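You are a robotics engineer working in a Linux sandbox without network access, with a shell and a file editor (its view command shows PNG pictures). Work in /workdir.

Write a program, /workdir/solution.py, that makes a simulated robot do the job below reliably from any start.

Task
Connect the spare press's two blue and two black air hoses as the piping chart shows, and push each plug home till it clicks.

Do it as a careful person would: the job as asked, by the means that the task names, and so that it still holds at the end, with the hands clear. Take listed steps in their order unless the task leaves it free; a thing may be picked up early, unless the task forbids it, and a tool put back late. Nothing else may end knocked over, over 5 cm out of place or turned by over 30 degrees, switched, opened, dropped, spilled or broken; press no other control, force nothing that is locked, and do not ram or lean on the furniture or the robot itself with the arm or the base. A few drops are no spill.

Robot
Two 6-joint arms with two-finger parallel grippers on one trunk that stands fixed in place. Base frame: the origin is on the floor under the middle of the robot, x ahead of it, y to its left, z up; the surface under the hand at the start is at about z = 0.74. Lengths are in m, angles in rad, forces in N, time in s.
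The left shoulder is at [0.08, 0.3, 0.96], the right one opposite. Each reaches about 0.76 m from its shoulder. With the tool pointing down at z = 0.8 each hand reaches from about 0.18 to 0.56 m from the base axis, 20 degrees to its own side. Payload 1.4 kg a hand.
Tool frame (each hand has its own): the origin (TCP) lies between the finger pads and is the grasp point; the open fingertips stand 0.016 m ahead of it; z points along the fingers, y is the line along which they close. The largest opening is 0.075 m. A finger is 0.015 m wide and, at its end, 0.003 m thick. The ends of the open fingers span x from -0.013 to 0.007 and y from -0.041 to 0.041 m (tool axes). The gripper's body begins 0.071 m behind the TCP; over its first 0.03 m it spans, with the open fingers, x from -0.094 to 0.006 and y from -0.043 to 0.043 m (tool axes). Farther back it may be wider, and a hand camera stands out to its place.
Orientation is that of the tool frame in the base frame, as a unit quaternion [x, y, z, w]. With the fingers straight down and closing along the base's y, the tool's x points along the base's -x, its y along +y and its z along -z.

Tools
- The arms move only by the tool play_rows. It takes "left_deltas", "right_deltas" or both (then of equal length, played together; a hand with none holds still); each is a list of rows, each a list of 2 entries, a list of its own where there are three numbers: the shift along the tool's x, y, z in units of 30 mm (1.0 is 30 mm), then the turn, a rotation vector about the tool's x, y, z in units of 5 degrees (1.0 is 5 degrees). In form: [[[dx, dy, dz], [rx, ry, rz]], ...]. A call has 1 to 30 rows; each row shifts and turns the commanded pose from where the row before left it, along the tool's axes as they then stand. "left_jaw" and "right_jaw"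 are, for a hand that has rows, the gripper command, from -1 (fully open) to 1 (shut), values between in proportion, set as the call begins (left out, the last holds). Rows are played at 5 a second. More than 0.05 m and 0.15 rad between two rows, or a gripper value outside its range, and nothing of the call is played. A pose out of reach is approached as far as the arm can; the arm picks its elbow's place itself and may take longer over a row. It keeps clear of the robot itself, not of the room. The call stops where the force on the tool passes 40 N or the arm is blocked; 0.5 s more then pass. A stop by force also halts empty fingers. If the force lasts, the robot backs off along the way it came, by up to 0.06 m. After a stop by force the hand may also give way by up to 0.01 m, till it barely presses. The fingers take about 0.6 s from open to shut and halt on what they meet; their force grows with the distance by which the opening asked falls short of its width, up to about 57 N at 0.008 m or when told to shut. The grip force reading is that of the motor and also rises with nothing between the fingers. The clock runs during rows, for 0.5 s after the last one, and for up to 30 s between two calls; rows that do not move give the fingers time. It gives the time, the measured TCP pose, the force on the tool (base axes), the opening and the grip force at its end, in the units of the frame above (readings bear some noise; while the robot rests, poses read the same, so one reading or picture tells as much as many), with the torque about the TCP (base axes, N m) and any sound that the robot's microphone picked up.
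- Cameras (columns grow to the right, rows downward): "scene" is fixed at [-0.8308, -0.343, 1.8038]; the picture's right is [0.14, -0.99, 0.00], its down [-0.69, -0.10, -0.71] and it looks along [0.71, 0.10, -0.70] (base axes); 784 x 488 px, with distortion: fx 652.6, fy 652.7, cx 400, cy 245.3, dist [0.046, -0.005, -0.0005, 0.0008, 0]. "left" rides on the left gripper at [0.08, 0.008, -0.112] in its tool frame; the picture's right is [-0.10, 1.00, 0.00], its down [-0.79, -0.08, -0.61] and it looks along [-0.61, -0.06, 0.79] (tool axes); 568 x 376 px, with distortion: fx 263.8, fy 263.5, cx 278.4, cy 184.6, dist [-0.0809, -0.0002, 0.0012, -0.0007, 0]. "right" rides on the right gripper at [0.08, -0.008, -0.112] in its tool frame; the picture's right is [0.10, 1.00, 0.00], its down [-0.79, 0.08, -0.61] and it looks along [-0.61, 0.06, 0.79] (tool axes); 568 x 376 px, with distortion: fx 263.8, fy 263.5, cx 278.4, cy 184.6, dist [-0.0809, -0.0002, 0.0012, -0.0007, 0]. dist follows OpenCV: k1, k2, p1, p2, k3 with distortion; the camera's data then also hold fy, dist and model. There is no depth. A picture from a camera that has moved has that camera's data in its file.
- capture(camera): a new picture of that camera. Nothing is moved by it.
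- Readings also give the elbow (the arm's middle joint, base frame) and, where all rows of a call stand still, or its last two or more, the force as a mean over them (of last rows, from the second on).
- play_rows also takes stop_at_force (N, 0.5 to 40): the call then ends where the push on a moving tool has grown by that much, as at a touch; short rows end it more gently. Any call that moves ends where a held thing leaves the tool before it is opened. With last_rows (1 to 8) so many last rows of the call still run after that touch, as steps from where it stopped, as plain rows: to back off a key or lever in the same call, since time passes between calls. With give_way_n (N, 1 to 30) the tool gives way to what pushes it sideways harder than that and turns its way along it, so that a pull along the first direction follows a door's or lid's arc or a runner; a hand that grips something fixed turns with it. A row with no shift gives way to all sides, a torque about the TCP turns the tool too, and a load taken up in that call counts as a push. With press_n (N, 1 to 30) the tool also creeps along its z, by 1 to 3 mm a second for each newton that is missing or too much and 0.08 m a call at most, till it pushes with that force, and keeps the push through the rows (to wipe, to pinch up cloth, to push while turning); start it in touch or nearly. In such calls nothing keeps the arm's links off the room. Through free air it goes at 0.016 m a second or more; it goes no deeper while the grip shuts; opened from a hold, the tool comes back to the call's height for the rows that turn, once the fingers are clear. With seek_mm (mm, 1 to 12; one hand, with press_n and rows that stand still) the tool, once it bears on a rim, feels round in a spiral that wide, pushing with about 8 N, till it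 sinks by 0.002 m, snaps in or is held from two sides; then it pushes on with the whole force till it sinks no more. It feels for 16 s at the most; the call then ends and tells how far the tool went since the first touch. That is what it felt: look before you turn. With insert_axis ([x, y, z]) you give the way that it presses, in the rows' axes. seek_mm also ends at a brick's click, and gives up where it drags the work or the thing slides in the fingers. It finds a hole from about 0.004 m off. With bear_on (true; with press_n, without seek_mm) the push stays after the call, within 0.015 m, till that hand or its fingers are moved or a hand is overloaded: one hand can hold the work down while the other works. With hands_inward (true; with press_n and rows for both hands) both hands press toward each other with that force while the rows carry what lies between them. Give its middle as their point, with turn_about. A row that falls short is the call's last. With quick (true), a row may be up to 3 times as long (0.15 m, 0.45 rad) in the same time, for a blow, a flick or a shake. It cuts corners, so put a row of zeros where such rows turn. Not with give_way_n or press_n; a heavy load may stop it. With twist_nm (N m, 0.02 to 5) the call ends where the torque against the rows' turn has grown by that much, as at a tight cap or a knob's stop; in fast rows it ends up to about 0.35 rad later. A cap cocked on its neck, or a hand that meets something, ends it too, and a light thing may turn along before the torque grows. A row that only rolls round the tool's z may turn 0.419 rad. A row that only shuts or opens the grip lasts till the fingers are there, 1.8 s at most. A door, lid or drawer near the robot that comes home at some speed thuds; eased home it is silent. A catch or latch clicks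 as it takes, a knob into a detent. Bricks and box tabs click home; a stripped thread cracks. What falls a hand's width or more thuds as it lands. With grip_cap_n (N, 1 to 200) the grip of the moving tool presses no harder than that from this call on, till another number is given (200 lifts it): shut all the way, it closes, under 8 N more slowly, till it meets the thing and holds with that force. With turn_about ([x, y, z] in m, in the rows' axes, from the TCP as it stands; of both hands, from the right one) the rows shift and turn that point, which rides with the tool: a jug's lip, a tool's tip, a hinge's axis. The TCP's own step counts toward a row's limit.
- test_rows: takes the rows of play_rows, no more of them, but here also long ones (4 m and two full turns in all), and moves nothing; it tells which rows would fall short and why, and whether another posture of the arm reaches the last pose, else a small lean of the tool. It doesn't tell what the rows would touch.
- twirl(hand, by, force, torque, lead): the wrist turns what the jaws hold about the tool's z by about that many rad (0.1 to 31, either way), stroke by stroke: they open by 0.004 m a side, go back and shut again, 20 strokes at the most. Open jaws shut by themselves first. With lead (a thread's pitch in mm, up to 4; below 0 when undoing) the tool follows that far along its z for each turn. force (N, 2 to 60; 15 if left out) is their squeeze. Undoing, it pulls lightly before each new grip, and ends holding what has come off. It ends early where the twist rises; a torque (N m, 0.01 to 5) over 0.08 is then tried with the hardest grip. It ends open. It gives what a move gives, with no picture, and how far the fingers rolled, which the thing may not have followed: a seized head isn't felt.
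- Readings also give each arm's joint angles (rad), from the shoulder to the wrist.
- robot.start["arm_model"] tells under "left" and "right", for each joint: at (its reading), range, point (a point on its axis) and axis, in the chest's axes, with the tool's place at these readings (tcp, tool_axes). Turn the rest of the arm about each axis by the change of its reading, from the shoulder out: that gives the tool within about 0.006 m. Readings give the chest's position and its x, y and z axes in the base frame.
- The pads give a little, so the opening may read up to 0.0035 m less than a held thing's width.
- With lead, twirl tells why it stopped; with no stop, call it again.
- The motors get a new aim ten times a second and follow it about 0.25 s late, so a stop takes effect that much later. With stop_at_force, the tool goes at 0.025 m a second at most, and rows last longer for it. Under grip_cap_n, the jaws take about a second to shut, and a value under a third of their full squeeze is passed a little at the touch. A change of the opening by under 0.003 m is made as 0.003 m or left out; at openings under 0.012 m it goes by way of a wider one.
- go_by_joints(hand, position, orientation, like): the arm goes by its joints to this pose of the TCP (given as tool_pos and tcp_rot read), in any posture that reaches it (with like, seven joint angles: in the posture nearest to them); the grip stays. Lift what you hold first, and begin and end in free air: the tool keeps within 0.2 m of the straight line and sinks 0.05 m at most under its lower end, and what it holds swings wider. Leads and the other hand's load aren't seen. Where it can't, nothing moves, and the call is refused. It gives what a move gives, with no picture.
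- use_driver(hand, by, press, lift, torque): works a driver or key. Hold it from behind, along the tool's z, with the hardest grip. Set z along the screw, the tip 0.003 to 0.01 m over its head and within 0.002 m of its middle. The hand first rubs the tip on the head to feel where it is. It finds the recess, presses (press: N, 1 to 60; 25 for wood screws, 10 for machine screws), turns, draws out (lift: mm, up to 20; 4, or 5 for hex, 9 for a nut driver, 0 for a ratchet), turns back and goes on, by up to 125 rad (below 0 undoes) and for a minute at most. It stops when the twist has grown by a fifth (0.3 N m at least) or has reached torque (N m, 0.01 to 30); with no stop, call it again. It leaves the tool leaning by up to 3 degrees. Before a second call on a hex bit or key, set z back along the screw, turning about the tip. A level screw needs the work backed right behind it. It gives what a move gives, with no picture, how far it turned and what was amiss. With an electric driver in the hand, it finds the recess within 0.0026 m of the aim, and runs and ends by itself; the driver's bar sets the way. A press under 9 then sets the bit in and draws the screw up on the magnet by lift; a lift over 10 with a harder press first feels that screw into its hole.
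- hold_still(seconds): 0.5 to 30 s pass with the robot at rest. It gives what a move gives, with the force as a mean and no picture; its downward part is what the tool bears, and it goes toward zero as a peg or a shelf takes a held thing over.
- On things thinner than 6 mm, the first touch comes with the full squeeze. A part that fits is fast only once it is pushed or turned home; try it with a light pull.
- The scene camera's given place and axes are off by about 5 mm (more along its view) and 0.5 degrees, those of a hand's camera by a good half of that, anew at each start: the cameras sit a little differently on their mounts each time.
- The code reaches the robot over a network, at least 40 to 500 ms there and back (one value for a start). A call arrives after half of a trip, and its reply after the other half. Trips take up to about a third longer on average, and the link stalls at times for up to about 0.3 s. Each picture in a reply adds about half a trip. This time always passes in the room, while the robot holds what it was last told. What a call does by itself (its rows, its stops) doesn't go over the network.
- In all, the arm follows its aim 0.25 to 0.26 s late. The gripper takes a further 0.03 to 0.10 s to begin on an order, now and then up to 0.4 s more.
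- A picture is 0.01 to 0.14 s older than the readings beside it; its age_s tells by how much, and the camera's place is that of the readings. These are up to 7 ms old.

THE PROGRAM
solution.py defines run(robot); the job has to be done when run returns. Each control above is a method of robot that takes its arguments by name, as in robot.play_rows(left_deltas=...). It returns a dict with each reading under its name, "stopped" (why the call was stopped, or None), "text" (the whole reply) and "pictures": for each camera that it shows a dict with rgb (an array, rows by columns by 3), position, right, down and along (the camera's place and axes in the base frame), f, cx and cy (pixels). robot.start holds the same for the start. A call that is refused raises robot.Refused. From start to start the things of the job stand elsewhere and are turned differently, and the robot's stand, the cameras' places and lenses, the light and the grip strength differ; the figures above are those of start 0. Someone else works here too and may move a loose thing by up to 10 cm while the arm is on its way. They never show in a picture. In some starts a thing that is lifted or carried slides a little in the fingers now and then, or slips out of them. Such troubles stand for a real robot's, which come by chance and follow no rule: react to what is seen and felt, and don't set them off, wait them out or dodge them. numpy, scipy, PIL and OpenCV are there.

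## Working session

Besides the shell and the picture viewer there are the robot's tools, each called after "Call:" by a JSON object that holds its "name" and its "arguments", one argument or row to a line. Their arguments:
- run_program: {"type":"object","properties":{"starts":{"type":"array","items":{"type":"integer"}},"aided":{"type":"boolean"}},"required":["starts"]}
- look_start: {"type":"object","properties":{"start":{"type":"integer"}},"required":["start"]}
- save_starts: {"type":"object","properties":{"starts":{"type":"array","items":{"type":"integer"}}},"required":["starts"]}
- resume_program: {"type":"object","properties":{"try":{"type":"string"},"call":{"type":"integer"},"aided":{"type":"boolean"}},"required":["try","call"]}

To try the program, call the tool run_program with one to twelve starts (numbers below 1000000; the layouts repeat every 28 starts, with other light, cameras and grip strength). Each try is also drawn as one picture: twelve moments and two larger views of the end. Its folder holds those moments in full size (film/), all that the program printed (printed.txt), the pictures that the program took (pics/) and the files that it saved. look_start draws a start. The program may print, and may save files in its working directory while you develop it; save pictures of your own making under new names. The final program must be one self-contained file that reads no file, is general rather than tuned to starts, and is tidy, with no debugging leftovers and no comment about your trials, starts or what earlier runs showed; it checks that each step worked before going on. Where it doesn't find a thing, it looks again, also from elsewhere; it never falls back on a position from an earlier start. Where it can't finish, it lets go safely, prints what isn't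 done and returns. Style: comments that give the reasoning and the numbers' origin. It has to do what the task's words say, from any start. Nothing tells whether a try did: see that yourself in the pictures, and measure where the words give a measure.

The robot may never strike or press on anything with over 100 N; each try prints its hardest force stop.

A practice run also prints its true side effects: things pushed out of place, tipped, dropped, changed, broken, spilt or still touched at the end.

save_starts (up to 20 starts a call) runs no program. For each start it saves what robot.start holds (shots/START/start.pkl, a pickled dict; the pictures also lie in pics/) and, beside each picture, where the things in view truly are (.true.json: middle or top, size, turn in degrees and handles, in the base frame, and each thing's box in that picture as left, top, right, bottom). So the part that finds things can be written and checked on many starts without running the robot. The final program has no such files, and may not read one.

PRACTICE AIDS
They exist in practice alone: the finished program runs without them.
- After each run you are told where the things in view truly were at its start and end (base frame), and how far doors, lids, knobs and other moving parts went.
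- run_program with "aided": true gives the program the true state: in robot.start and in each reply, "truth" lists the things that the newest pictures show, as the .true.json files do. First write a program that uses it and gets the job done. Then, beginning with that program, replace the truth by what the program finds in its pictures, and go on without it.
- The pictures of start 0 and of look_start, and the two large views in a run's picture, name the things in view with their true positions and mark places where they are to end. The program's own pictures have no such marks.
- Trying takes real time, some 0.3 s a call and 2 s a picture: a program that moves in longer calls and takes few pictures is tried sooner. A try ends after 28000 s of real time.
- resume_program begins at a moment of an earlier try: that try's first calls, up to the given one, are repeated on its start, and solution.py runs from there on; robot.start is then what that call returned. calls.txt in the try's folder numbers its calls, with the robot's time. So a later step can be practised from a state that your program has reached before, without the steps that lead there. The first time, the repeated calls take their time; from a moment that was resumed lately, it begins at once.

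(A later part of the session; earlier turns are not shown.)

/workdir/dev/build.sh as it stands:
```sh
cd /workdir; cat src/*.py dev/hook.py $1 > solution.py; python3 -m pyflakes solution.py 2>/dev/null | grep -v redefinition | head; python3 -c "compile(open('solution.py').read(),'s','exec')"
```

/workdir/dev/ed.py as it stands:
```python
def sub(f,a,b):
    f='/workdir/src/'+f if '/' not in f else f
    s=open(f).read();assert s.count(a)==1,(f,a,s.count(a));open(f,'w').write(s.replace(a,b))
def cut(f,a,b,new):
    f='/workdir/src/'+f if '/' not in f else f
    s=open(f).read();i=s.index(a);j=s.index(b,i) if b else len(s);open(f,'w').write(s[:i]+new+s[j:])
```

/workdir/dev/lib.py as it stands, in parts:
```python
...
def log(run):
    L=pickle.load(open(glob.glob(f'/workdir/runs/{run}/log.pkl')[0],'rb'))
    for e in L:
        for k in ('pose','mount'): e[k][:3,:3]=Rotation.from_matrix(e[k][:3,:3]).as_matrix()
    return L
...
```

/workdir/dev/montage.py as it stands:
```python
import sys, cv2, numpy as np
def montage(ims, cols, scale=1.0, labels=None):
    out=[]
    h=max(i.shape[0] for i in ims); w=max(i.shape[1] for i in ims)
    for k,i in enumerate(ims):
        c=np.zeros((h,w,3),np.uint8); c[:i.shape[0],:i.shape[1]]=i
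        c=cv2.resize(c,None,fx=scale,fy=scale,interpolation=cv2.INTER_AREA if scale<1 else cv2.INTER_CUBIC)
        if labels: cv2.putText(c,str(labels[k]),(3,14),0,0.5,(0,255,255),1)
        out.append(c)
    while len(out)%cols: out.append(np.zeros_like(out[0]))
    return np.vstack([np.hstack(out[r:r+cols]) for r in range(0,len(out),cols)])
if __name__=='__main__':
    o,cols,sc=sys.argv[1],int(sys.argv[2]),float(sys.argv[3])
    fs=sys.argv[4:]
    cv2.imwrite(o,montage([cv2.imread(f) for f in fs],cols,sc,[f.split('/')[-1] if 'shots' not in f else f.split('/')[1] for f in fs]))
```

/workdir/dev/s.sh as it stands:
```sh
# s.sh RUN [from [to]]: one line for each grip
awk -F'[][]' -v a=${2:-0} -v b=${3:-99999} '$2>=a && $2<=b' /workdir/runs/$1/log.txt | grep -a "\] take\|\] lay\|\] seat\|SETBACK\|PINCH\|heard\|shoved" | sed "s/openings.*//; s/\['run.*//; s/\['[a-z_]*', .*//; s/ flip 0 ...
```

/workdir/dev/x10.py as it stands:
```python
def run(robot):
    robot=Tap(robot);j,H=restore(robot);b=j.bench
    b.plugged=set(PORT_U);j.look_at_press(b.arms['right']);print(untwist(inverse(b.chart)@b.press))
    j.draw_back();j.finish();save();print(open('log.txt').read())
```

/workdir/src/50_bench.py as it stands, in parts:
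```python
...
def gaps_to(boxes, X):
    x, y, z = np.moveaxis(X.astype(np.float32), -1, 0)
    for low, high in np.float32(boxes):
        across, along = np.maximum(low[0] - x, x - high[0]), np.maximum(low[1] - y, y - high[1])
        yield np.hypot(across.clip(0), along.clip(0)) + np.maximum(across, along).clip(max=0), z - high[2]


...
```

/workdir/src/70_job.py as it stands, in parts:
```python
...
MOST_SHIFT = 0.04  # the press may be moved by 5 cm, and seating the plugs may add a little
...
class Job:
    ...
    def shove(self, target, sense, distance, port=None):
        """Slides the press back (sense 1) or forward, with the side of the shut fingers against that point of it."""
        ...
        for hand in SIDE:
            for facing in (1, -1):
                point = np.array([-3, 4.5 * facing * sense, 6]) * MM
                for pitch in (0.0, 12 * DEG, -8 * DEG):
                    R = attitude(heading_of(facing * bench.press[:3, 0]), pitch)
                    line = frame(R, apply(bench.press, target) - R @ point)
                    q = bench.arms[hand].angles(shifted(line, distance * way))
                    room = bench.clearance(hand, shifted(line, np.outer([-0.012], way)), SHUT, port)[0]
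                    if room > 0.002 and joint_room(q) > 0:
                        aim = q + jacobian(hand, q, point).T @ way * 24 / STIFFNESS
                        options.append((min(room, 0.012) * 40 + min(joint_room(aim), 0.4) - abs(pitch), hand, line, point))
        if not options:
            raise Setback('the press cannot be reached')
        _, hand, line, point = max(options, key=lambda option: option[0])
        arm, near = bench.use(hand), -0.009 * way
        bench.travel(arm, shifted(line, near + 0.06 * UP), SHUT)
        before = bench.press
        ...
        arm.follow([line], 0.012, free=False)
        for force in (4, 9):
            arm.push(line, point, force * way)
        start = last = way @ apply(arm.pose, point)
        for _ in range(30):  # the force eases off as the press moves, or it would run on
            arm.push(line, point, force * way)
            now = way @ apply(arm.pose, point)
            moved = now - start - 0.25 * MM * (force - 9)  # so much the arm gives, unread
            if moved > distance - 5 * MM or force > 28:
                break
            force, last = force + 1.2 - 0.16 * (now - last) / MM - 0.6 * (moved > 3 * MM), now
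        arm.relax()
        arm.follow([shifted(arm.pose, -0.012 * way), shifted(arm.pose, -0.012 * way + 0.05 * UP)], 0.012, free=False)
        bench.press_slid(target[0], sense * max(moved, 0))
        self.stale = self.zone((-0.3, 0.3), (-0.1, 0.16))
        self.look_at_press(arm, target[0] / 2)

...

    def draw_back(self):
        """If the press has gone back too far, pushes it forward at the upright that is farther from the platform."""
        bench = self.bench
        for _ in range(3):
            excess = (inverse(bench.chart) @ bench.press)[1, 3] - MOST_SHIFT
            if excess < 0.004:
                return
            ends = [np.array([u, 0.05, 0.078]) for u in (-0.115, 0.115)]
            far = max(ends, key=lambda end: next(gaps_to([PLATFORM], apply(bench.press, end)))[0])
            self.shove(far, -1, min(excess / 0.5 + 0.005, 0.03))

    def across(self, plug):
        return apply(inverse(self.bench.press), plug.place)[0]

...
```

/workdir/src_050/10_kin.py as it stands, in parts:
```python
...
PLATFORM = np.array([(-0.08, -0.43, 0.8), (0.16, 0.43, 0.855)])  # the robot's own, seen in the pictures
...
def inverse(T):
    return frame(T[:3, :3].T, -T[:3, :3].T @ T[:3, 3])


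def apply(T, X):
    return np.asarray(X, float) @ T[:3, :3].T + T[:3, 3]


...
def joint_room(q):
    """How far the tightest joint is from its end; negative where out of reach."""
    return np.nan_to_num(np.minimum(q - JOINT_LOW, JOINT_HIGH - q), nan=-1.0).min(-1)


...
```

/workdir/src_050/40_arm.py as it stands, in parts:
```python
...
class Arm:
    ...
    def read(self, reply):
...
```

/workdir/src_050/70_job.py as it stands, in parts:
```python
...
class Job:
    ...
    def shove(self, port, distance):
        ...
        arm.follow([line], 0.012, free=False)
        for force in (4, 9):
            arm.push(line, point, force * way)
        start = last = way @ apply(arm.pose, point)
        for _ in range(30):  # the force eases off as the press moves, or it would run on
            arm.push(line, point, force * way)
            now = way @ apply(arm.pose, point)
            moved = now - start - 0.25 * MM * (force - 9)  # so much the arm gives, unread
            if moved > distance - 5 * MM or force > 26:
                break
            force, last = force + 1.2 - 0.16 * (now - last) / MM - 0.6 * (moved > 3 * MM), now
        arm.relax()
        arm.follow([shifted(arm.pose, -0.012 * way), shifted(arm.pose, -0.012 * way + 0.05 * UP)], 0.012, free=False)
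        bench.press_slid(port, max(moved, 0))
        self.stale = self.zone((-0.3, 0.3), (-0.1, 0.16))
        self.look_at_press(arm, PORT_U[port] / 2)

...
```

Call:
{"name": "resume_program", "arguments": {
  "try": "054_start25",
  "call": 1015,
  "aided": true
}}

```text
start 25: the program ran to its end; ended at 2088 s after 85 calls; force stops 1, the hardest at 40 N; side effects: none; picture: runs/055_start25/film.png
truly, at the start (base frame, m): blue air hose middle [-0.075, -0.525, 0.749]; blue hose plug middle [-0.159, -0.449, 0.747], turned -146.0 degrees; blue hose plug middle [-0.126, -0.425, 0.747], turned -153.0 degrees; blue air hose middle [0.037, -0.585, 0.745]; blue hose plug middle [-0.046, -0.508, 0.747], turned -145.0 degrees; blue hose plug middle [-0.012, -0.484, 0.747], turned -154.0 degrees; black air hose middle [0.493, -0.056, 0.744]; black hose plug middle [0.587, -0.12, 0.747], turned 43.0 degrees; black hose plug middle [0.558, -0.149, 0.747], turned 35.0 degrees; black air hose middle [0.434, -0.126, 0.744]; black hose plug middle [0.535, -0.177, 0.747], turned 50.0 degrees; black hose plug middle [0.509, -0.21, 0.747], turned 42.0 degrees; spare press middle [0.281, -0.42, 0.787], turned -131.0 degrees; piping chart middle [0.437, -0.596, 0.873], turned -141.0 degrees
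truly, at the end (base frame, m): blue air hose middle [0.146, -0.414, 0.775]; blue hose plug middle [0.144, -0.532, 0.786], turned 42.0 degrees; blue hose plug middle [0.272, -0.385, 0.785], turned 52.0 degrees; blue air hose middle [0.255, -0.264, 0.773]; blue hose plug middle [0.296, -0.358, 0.786], turned 45.0 degrees; blue hose plug middle [0.379, -0.262, 0.785], turned 53.0 degrees; black air hose middle [0.232, -0.286, 0.775]; black hose plug middle [0.251, -0.41, 0.786], turned 45.0 degrees; black hose plug middle [0.353, -0.292, 0.786], turned 50.0 degrees; black air hose middle [0.118, -0.412, 0.782]; black hose plug middle [0.17, -0.503, 0.786], turned 46.0 degrees; black hose plug middle [0.228, -0.436, 0.786], turned 48.0 degrees; spare press middle [0.315, -0.444, 0.787], turned -131.0 degrees; piping chart middle [0.438, -0.596, 0.873], turned -141.0 degrees
054_start25:1015
[ 0.      0.     -0.0191 -0.0042  0.0465  0.    ]
All eight plugs have clicked home.
[43]   pushes 4:2.1/7^-0.0 9:16.5/7^-0.0 9:20.2/7^-0.0 9:20.5/7^-0.0 10:20.6/7^-0.0 10:20.6/7^-0.0 11:20.9/7^-0.0 11:20.9/7^-0.0 12:20.9/7^-0.0 12:21.1/7^-0.0 13:21.2/7^-0.0 14:21.1/7^-0.0 14:21.1/7^-0.0 15:21.1/7^-0.0 15:21.1/7^-0.0 17:21.5/7^-0.0 17:21.4/7^-0.0 18:21.5/7^-0.0 20:21.6/7^-0.0 21:21.4/7^-0.0 22:21.6/7^-0.0 23:21.7/7^-0.0 24:21.5/7^-0.0 26:21.6/7^-0.0 27:19.0/8B^-0.0 28:22.4/10B^-0.0
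[48] shoved None -0.0179 F 28.3984 moved [ 0.4 -4.2 46.1] err [0.7 2.1] room [13, 13, 13, 13, 13, 8, 13, 13]
[81]   pushes 4:3.1/7^-0.0 9:19.1/8^-0.0 9:20.4/7^-0.0 10:20.6/7^-0.0 11:21.2/7^-0.0 12:21.1/7^-0.0 13:21.2/7^-0.0 15:21.4/7^-0.0 16:21.3/7^-0.0 17:21.2/7^-0.0 18:21.5/7^-0.0 19:21.4/7^-0.0 21:21.4/7^-0.0 22:21.4/7^-0.0 23:21.7/7^-0.0 24:21.6/7^-0.0 25:21.6/7^-0.0 27:22.4/8B^-0.0 28:24.9/11B^-0.0 28:119.1/4^-0.0
[85] shoved None -0.0171 F 28.4771 moved [  1.6 -16.   39.5] err [ 5.3 12.3] room [13, 13, 13, 13, 13, 4, 11, 13]
```

```bash
cd /workdir; ls runs/055_start25/pics | head; python3 - <<'E'
exec(open('dev/lib.py').read())
L=log('055_start25');ims=[cv2.imdecode(e['png'],1)[:,:,::-1] for e in L[-5:-1]]
cv2.imwrite('/tmp/a.png',montage(ims,2,1,[str(e['n']) for e in L[-5:-1]]))
E
```

```text
1081_right.json
1081_right.png
1082_left.json
1082_left.png
1083_right.json
1083_right.png
1084_left.json
1084_left.png
1085_right.json
1085_right.png
```

View /tmp/a.png

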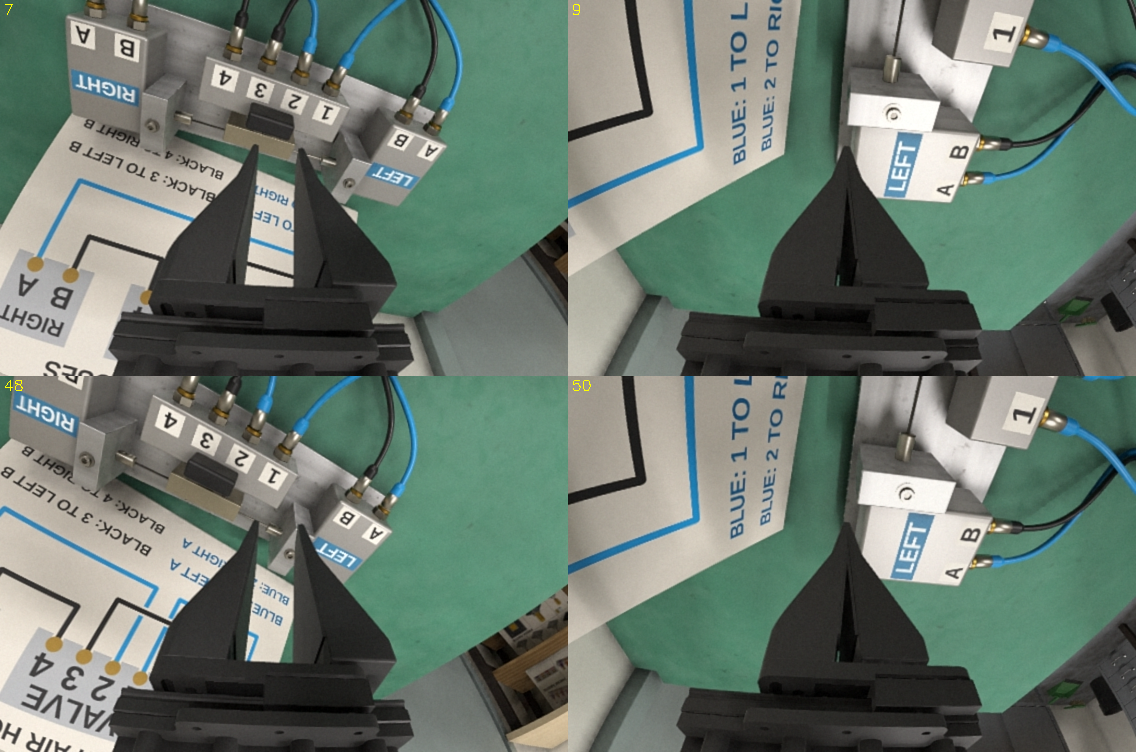

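```bash
cd /workdir; python3 - <<'E'
exec(open('dev/ed.py').read())
cut('70_job.py','    def draw_back','    def across','''    def draw_back(self):
        """If the press has slid too far back, pushes it forward at the cylinder that is farther from the platform."""
        bench = self.bench
        excess = (inverse(bench.chart) @ bench.press)[1, 3] - MOST_SHIFT
        if excess > 0.005:
            ends = [np.array([u, 0.048, 0.05]) for u in (-0.18, 0.18)]
            far = max(ends, key=lambda end: next(gaps_to([PLATFORM], apply(bench.press, end)))[0])
            self.shove(far, -1, min(excess / 0.5 + 0.005, 0.03))

''')
sub('70_job.py',"if room > 0.002 and joint_room(q) > 0:","if room > (0.002 if sense > 0 else -0.02) and joint_room(q) > 0:  # the chart's boxes are generous")
sub('70_job.py',"force > 28","force > 26")
E
sed -i 's/j.draw_back()/globals().update(MOST_SHIFT=0.037);j.draw_back()/' dev/x10.py; sh dev/build.sh "dev/state.py dev/x10.py"
```

```text
(no output)
```

Call:
{"name": "resume_program", "arguments": {
  "try": "054_start25",
  "call": 1015,
  "aided": true
}}

```text
start 25: the program ran to its end; ended at 1982 s after 34 calls; force stops 0; side effects: none; picture: runs/056_start25/film.png
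truly, at the start (base frame, m): blue air hose middle [-0.075, -0.525, 0.749]; blue hose plug middle [-0.159, -0.449, 0.747], turned -146.0 degrees; blue hose plug middle [-0.126, -0.425, 0.747], turned -153.0 degrees; blue air hose middle [0.037, -0.585, 0.745]; blue hose plug middle [-0.046, -0.508, 0.747], turned -145.0 degrees; blue hose plug middle [-0.012, -0.484, 0.747], turned -154.0 degrees; black air hose middle [0.493, -0.056, 0.744]; black hose plug middle [0.587, -0.12, 0.747], turned 43.0 degrees; black hose plug middle [0.558, -0.149, 0.747], turned 35.0 degrees; black air hose middle [0.434, -0.126, 0.744]; black hose plug middle [0.535, -0.177, 0.747], turned 50.0 degrees; black hose plug middle [0.509, -0.21, 0.747], turned 42.0 degrees; spare press middle [0.281, -0.42, 0.787], turned -131.0 degrees; piping chart middle [0.437, -0.596, 0.873], turned -141.0 degrees
truly, at the end (base frame, m): blue air hose middle [0.14, -0.416, 0.775]; blue hose plug middle [0.143, -0.534, 0.786], turned 44.0 degrees; blue hose plug middle [0.265, -0.382, 0.785], turned 54.0 degrees; blue air hose middle [0.243, -0.261, 0.773]; blue hose plug middle [0.288, -0.354, 0.786], turned 47.0 degrees; blue hose plug middle [0.367, -0.255, 0.785], turned 55.0 degrees; black air hose middle [0.221, -0.285, 0.775]; black hose plug middle [0.245, -0.407, 0.786], turned 48.0 degrees; black hose plug middle [0.343, -0.286, 0.786], turned 52.0 degrees; black air hose middle [0.112, -0.414, 0.782]; black hose plug middle [0.168, -0.503, 0.786], turned 49.0 degrees; black hose plug middle [0.223, -0.434, 0.786], turned 50.0 degrees; spare press middle [0.31, -0.439, 0.787], turned -129.0 degrees; piping chart middle [0.438, -0.596, 0.873], turned -141.0 degrees
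054_start25:1015
[ 0.      0.     -0.017  -0.0046  0.0469  0.    ]
All eight plugs have clicked home.
[29]   pushes 4:-5.7/-2^-0.0 9:-3.9/-3^-0.0 9:-3.8/-3^-0.0 10:-3.5/-3^-0.0 11:-3.1/-3^-0.0 12:-3.1/-2^-0.0 14:-2.9/-2^-0.0 15:-3.0/-2^-0.0 16:-2.9/-3^-0.0 17:-2.8/-3^-0.0 18:-2.8/-2^-0.0 20:-2.0/-3^-0.0 21:3.2/-2^-0.0 20:7.9/-2^-0.0 20:18.0/-2^-0.0 19:21.8/-1^-0.0
[34] shoved None -0.0248 F 19.2936 moved [ 3.4 -5.3 37. ] err [1.6 0.8] room [13, 13, 13, 13, 10, 6, 13, 13]
```

```bash
cd /workdir; sed -i 's/np.array(\[u, 0.048, 0.05\])/np.array([u, 0.053, 0.05])/' src/70_job.py; sh dev/build.sh
```

```text
(no output)
```

Call:
{"name": "run_program", "arguments": {
  "starts": [26,15,19,23,27],
  "aided": true
}}

```text
start 26: the program ran to its end; ended at 1437 s after 753 calls; force stops 0; side effects: none; picture: runs/057_start26/film.png
truly, at the start (base frame, m): blue air hose middle [0.403, 0.086, 0.744]; blue hose plug middle [0.3, 0.039, 0.747], turned -79.0 degrees; blue hose plug middle [0.29, 0.08, 0.747], turned -87.0 degrees; blue air hose middle [0.522, 0.213, 0.744]; blue hose plug middle [0.429, 0.149, 0.747], turned -68.0 degrees; blue hose plug middle [0.412, 0.186, 0.747], turned -76.0 degrees; black air hose middle [-0.085, 0.635, 0.744]; black hose plug middle [-0.021, 0.728, 0.747], turned 132.0 degrees; black hose plug middle [0.008, 0.699, 0.747], turned 124.0 degrees; black air hose middle [-0.09, 0.505, 0.744]; black hose plug middle [-0.009, 0.584, 0.747], turned 121.0 degrees; black hose plug middle [0.014, 0.55, 0.747], turned 113.0 degrees; spare press middle [0.264, 0.479, 0.787], turned -40.0 degrees; piping chart middle [0.42, 0.617, 0.873], turned -48.0 degrees
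truly, at the end (base frame, m): blue air hose middle [0.26, 0.338, 0.781]; blue hose plug middle [0.387, 0.347, 0.786], turned 138.0 degrees; blue hose plug middle [0.233, 0.466, 0.786], turned 145.0 degrees; blue air hose middle [0.096, 0.45, 0.778]; blue hose plug middle [0.204, 0.488, 0.786], turned 138.0 degrees; blue hose plug middle [0.103, 0.566, 0.786], turned 144.0 degrees; black air hose middle [0.25, 0.324, 0.779]; black hose plug middle [0.355, 0.371, 0.786], turned 137.0 degrees; black hose plug middle [0.286, 0.425, 0.786], turned 143.0 degrees; black air hose middle [0.142, 0.422, 0.774]; black hose plug middle [0.258, 0.446, 0.785], turned 137.0 degrees; black hose plug middle [0.135, 0.541, 0.785], turned 145.0 degrees; spare press middle [0.288, 0.512, 0.787], turned -38.0 degrees; piping chart middle [0.429, 0.632, 0.873], turned -44.0 degrees
All eight plugs have clicked home.
cpu 61 moves 3 shift [ 3. -3. 42.]

start 15: the program ran to its end; ended at 1189 s after 805 calls; force stops 0; side effects: none; picture: runs/057_start15/film.png
truly, at the start (base frame, m): blue air hose middle [0.334, -0.373, 0.744]; blue hose plug middle [0.227, -0.335, 0.747], turned -123.0 degrees; blue hose plug middle [0.248, -0.299, 0.747], turned -131.0 degrees; blue air hose middle [0.541, -0.354, 0.744]; blue hose plug middle [0.434, -0.316, 0.747], turned -122.0 degrees; blue hose plug middle [0.455, -0.28, 0.747], turned -130.0 degrees; black air hose middle [0.388, 0.409, 0.744]; black hose plug middle [0.5, 0.43, 0.747], turned 87.0 degrees; black hose plug middle [0.5, 0.388, 0.747], turned 79.0 degrees; black air hose middle [0.346, 0.262, 0.744]; black hose plug middle [0.441, 0.324, 0.747], turned 110.0 degrees; black hose plug middle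 [0.457, 0.285, 0.747], turned 102.0 degrees; spare press middle [0.537, 0.003, 0.787], turned -91.0 degrees
truly, at the end (base frame, m): blue air hose middle [0.373, 0.121, 0.778]; blue hose plug middle [0.468, 0.056, 0.786], turned 87.0 degrees; blue hose plug middle [0.471, 0.184, 0.786], turned 90.0 degrees; blue air hose middle [0.38, -0.074, 0.784]; blue hose plug middle [0.462, -0.174, 0.786], turned 84.0 degrees; blue hose plug middle [0.467, 0.021, 0.786], turned 91.0 degrees; black air hose middle [0.376, 0.067, 0.774]; black hose plug middle [0.466, -0.011, 0.786], turned 82.0 degrees; black hose plug middle [0.47, 0.143, 0.785], turned 91.0 degrees; black air hose middle [0.364, -0.084, 0.768]; black hose plug middle [0.465, -0.047, 0.786], turned -89.0 degrees; black hose plug middle [0.463, -0.135, 0.786], turned -95.0 degrees
All eight plugs have clicked home.
cpu 64 moves 5 shift [-0. -0.  0.]

start 19: the program ran to its end; ended at 1209 s after 818 calls; force stops 0; side effects: none; picture: runs/057_start19/film.png
truly, at the start (base frame, m): blue air hose middle [0.343, -0.315, 0.747]; blue hose plug middle [0.253, -0.383, 0.747], turned -64.0 degrees; blue hose plug middle [0.234, -0.347, 0.747], turned -63.0 degrees; blue air hose middle [0.472, -0.265, 0.747]; blue hose plug middle [0.359, -0.252, 0.747], turned -107.0 degrees; blue hose plug middle [0.375, -0.207, 0.747], turned -119.0 degrees; black air hose middle [0.388, 0.409, 0.744]; black hose plug middle [0.5, 0.43, 0.747], turned 87.0 degrees; black hose plug middle [0.5, 0.388, 0.747], turned 80.0 degrees; black air hose middle [0.375, 0.264, 0.744]; black hose plug middle [0.48, 0.306, 0.747], turned 99.0 degrees; black hose plug middle [0.489, 0.265, 0.747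], turned 91.0 degrees; spare press middle [0.519, 0.024, 0.787], turned -85.0 degrees
truly, at the end (base frame, m): blue air hose middle [0.371, -0.07, 0.784]; blue hose plug middle [0.449, 0.034, 0.786], turned -86.0 degrees; blue hose plug middle [0.468, -0.161, 0.786], turned -92.0 degrees; blue air hose middle [0.344, 0.125, 0.78]; blue hose plug middle [0.446, 0.069, 0.786], turned 93.0 degrees; blue hose plug middle [0.434, 0.196, 0.786], turned 96.0 degrees; black air hose middle [0.359, -0.087, 0.771]; black hose plug middle [0.464, -0.121, 0.786], turned 91.0 degrees; black hose plug middle [0.456, -0.033, 0.786], turned 97.0 degrees; black air hose middle [0.353, 0.069, 0.775]; black hose plug middle [0.452, 0.002, 0.786], turned 91.0 degrees; black hose plug middle [0.438, 0.156, 0.785], turned 98.0 degrees
All eight plugs have clicked home.
cpu 67 moves 5 shift [-0.  1. -0.]

start 23: the program ran to its end; ended at 1226 s after 814 calls; force stops 0; side effects: none; picture: runs/057_start23/film.png
truly, at the start (base frame, m): blue air hose middle [0.327, -0.246, 0.745]; blue hose plug middle [0.235, -0.313, 0.747], turned -63.0 degrees; blue hose plug middle [0.22, -0.277, 0.747], turned -74.0 degrees; blue air hose middle [0.438, -0.295, 0.744]; blue hose plug middle [0.33, -0.319, 0.747], turned -89.0 degrees; blue hose plug middle [0.328, -0.299, 0.747], turned -91.0 degrees; black air hose middle [0.295, 0.411, 0.744]; black hose plug middle [0.407, 0.431, 0.747], turned 87.0 degrees; black hose plug middle [0.406, 0.389, 0.747], turned 79.0 degrees; black air hose middle [0.336, 0.281, 0.744]; black hose plug middle [0.442, 0.322, 0.747], turned 98.0 degrees; black hose plug middle [0.45, 0.281, 0.747], turned 90.0 degrees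; spare press middle [0.52, 0.015, 0.787], turned -88.0 degrees
truly, at the end (base frame, m): blue air hose middle [0.35, 0.123, 0.777]; blue hose plug middle [0.448, 0.064, 0.786], turned 87.0 degrees; blue hose plug middle [0.444, 0.191, 0.785], turned 94.0 degrees; blue air hose middle [0.369, -0.071, 0.774]; blue hose plug middle [0.449, 0.028, 0.786], turned -86.0 degrees; blue hose plug middle [0.456, -0.167, 0.786], turned -92.0 degrees; black air hose middle [0.356, 0.069, 0.771]; black hose plug middle [0.451, -0.004, 0.786], turned 87.0 degrees; black hose plug middle [0.445, 0.151, 0.785], turned 94.0 degrees; black air hose middle [0.354, -0.072, 0.767]; black hose plug middle [0.452, -0.04, 0.786], turned -87.0 degrees; black hose plug middle [0.455, -0.127, 0.786], turned -91.0 degrees
All eight plugs have clicked home.
cpu 67 moves 6 shift [0. 0. 0.]

start 27: the program ran to its end; ended at 1329 s after 844 calls; force stops 0; side effects: none; picture: runs/057_start27/film.png
truly, at the start (base frame, m): blue air hose middle [-0.035, -0.464, 0.745]; blue hose plug middle [-0.149, -0.476, 0.747], turned -96.0 degrees; blue hose plug middle [-0.145, -0.436, 0.747], turned -100.0 degrees; blue air hose middle [0.111, -0.566, 0.745]; blue hose plug middle [0.009, -0.516, 0.747], turned -132.0 degrees; blue hose plug middle [0.049, -0.467, 0.754], turned -154.0 degrees; black air hose middle [0.349, -0.022, 0.747]; black hose plug middle [0.462, -0.046, 0.748], turned 67.0 degrees; black hose plug middle [0.44, -0.084, 0.75], turned 57.0 degrees; black air hose middle [0.439, -0.089, 0.746]; black hose plug middle [0.505, -0.183, 0.747], turned 21.0 degrees; black hose plug middle [0.469, -0.199, 0.747], turned 24.0 degrees; spare press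 middle [0.32, -0.419, 0.787], turned -143.0 degrees; piping chart middle [0.457, -0.574, 0.873], turned -135.0 degrees
truly, at the end (base frame, m): blue air hose middle [0.324, -0.252, 0.768]; blue hose plug middle [0.341, -0.367, 0.786], turned 11.0 degrees; blue hose plug middle [0.439, -0.286, 0.785], turned 33.0 degrees; blue air hose middle [0.184, -0.403, 0.772]; blue hose plug middle [0.165, -0.515, 0.786], turned 33.0 degrees; blue hose plug middle [0.314, -0.39, 0.786], turned 43.0 degrees; black air hose middle [0.16, -0.387, 0.775]; black hose plug middle [0.195, -0.49, 0.786], turned 39.0 degrees; black hose plug middle [0.262, -0.434, 0.785], turned 40.0 degrees; black air hose middle [0.286, -0.288, 0.781]; black hose plug middle [0.289, -0.411, 0.786], turned -135.0 degrees; black hose plug middle [0.409, -0.311, 0.786], turned 40.0 degrees; spare press middle [0.347, -0.455, 0.787], turned -140.0 degrees; piping chart middle [0.462, -0.582, 0.873], turned -137.0 degrees
All eight plugs have clicked home.
cpu 65 moves 3 shift [ 4. -2. 44.]
```

```bash
cd /workdir; for r in runs/057_*; do sh dev/s.sh $(basename $r) | uniq -f1 | cut -c1-200; done
```

```text
[44] take black (-249,-265,54) left p12 c0.07 | PINCH 0.17 | lay (91,-251,-45) 
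[94] take black (88,-255,-48) right p12 c0.01 | PINCH 0.164 | lay (519,-203,0) 
[135] take black (461,-57,3) right p12 c0.00 | seat RIGHT B | snap
[186] take black (290,-138,-45) right p12 c0.00 | seat 4 | snap
[248] take black (-383,-48,-4) left p12 c0.43 | seat LEFT B | snap
[313] take black (-283,-157,54) left p12 c0.03 | seat 3 | snap
[423] take blue (429,-158,172) right flip 1 p12 c0.08 | PINCH 0.164 | lay (51,-198,-105) 
[465] take blue (55,-195,-109) left p12 c0.00 | PINCH 0.164 | lay (-400,-203,0) 
[512] take blue (-338,-49,-8) left p12 c0.20 | seat LEFT A | snap
[573] take blue (-306,-138,42) left p12 c0.24 | seat 1 | snap
[636] take blue (406,43,159) right flip 1 p24 c0.14 | PINCH 0.164 | lay (487,-304,45) 
[677] take blue (365,-205,44) right p12 c1.10 | seat RIGHT A | snap
[741] take blue (322,-120,-47) right p12 c0.00 | seat 2 | snap

[41] take black (-428,-156,22) left p12 c0.08 | PINCH 0.17 | lay (-73,-157,-105) 
[85] take black (-69,-161,-111) right flip 1 p12 c0.00 | PINCH 0.164 | lay (487,-224,45) 
[134] take black (375,-103,37) right p12 c0.54 | seat RIGHT B | snap
[195] take black (364,-107,-61) right p12 c0.00 | seat 4 | snap
[280] take black (-242,-8,0) left p12 c0.00 | seat LEFT B | snap
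[347] take black (-260,-127,41) left p12 c0.00 | seat 3 | snap
[414] take blue (329,-22,-159) right flip 1 p12 c0.06 | PINCH 0.17 | lay (46,-197,-105) 
[457] take blue (47,-192,-114) left p12 c0.42 | PINCH 0.17 | lay (-479,-167,-29) 
[508] take blue (-309,-107,-58) left p12 c0.23 | seat LEFT A | snap
[575] take blue (-313,-122,37) left p12 c0.21 | seat 1 | snap
[647] take blue (306,-151,-173) right flip 1 p12 c0.06 | PINCH 0.164 | lay (504,-127,45) 
[687] take blue (385,-16,37) right p12 c0.32 | seat RIGHT A | snap
[756] take blue (296,-102,-31) right p12 c0.15 | seat 2 | snap

[42] take black (-238,-217,0) left p0 c0.03 | PINCH 0.164 | lay (-88,-236,-105) 
[79] take black (-110,-240,-113) right flip 1 p12 c0.04 | PINCH 0.17 | lay (522,-273,14) 
[125] take black (485,-102,19) right p12 c0.08 | seat RIGHT B | snap
[192] take black (331,-126,-48) right p12 c1.07 | seat 4 | snap
[259] take black (-381,-102,-10) left p12 c0.00 | seat LEFT B | snap
[318] take black (-288,-158,50) left p12 c0.19 | seat 3 | snap
[383] take blue (246,-129,-120) right flip 1 p12 c0.20 | PINCH 0.17 | lay (6,-197,-105) 
[429] take blue (15,-190,-113) left p12 c0.00 | PINCH 0.164 | lay (-441,-188,-14) 
[472] take blue (-326,-67,-31) left p12 c0.44 | seat LEFT A | snap
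[532] take blue (-313,-123,37) left p12 c0.00 | seat 1 | snap
[586] take blue (272,-27,146) right flip 1 p12 c0.58 | PINCH 0.17 | lay (522,-273,14) 
[628] take blue (566,-216,21) right p12 c0.75 | PINCH 0.132 | lay (319,-172,0) 
[666] take blue (314,-37,15) right p12 c0.00 | seat RIGHT A | snap
[738] take blue (298,-119,-29) right p12 c0.07 | seat 2 | snap

[58] shoved RIGHT A 0.03 F 19.5164
[84] shoved RIGHT A 0.0183 F 20.6136
[109] shoved LEFT A 0.0185 F 21.5362
[117] take black (-352,-200,-36) left flip 1 p12 c0.18 | PINCH 0.17 | lay (279,-330,0) 
[160] take black (190,-181,14) left p12 c0.00 | seat RIGHT B | snap
[217] take black (250,-127,-42) left p12 c0.01 | seat 4 | snap
[293] take black (-239,-136,-25) left p12 c0.00 | seat LEFT B | snap
[350] take black (-254,-117,38) left p6 c0.39 | seat 3 | snap
[405] take blue (360,-36,134) left flip 1 p12 c0.41 | PINCH 0.164 | lay (-363,-208,-14) 
[456] take blue (-325,-47,-17) left p12 c0.21 | seat LEFT A | snap
[514] take blue (-301,-129,44) left p6 c0.37 | seat 1 | snap
[565] take blue (407,-227,-175) left p12 c0.17 | PINCH 0.17 | lay (240,-167,-29) 
[608] take blue (357,-61,-51) left p12 c0.05 | seat RIGHT A | snap
[698] take blue (326,-139,-56) left p6 c0.59 | seat 2 | snap

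[70] shoved RIGHT A 0.03 F 21.474
[98] shoved LEFT A 0.03 F 17.4034
[130] shoved RIGHT A 0.025 F 20.481
[138] take blue (277,-187,-138) right p12 roll -10 c0.15 | PINCH 0.164 | lay (-232,-184,45) 
[190] take blue (-317,-52,54) right p12 c0.09 | seat LEFT A | snap
[265] take blue (-321,-111,49) right p12 c1.55 | seat 1 | snap
[376] take blue (272,-7,-161) right flip 1 p12 c0.09 | PINCH 0.164 | lay (403,-208,15) 
[415] take blue (385,-46,4) right p6 c0.45 | seat RIGHT A | snap
[482] take blue (326,-107,-48) right p12 c0.50 | seat 2 | snap
[563] take black (-224,-362,13) right flip 1 p12 c0.04 | PINCH 0.164 | lay (441,-188,14) 
[612] take black (352,-43,8) right p0 c0.06 | seat RIGHT B | snap
[661] take black (292,-104,-50) right p6 c0.09 | seat 4 | snap
[726] take black (-246,-134,8) right p12 c0.37 | seat LEFT B | snap
[792] take black (-280,-126,40) right p12 c0.00 | seat 3 | snap
```

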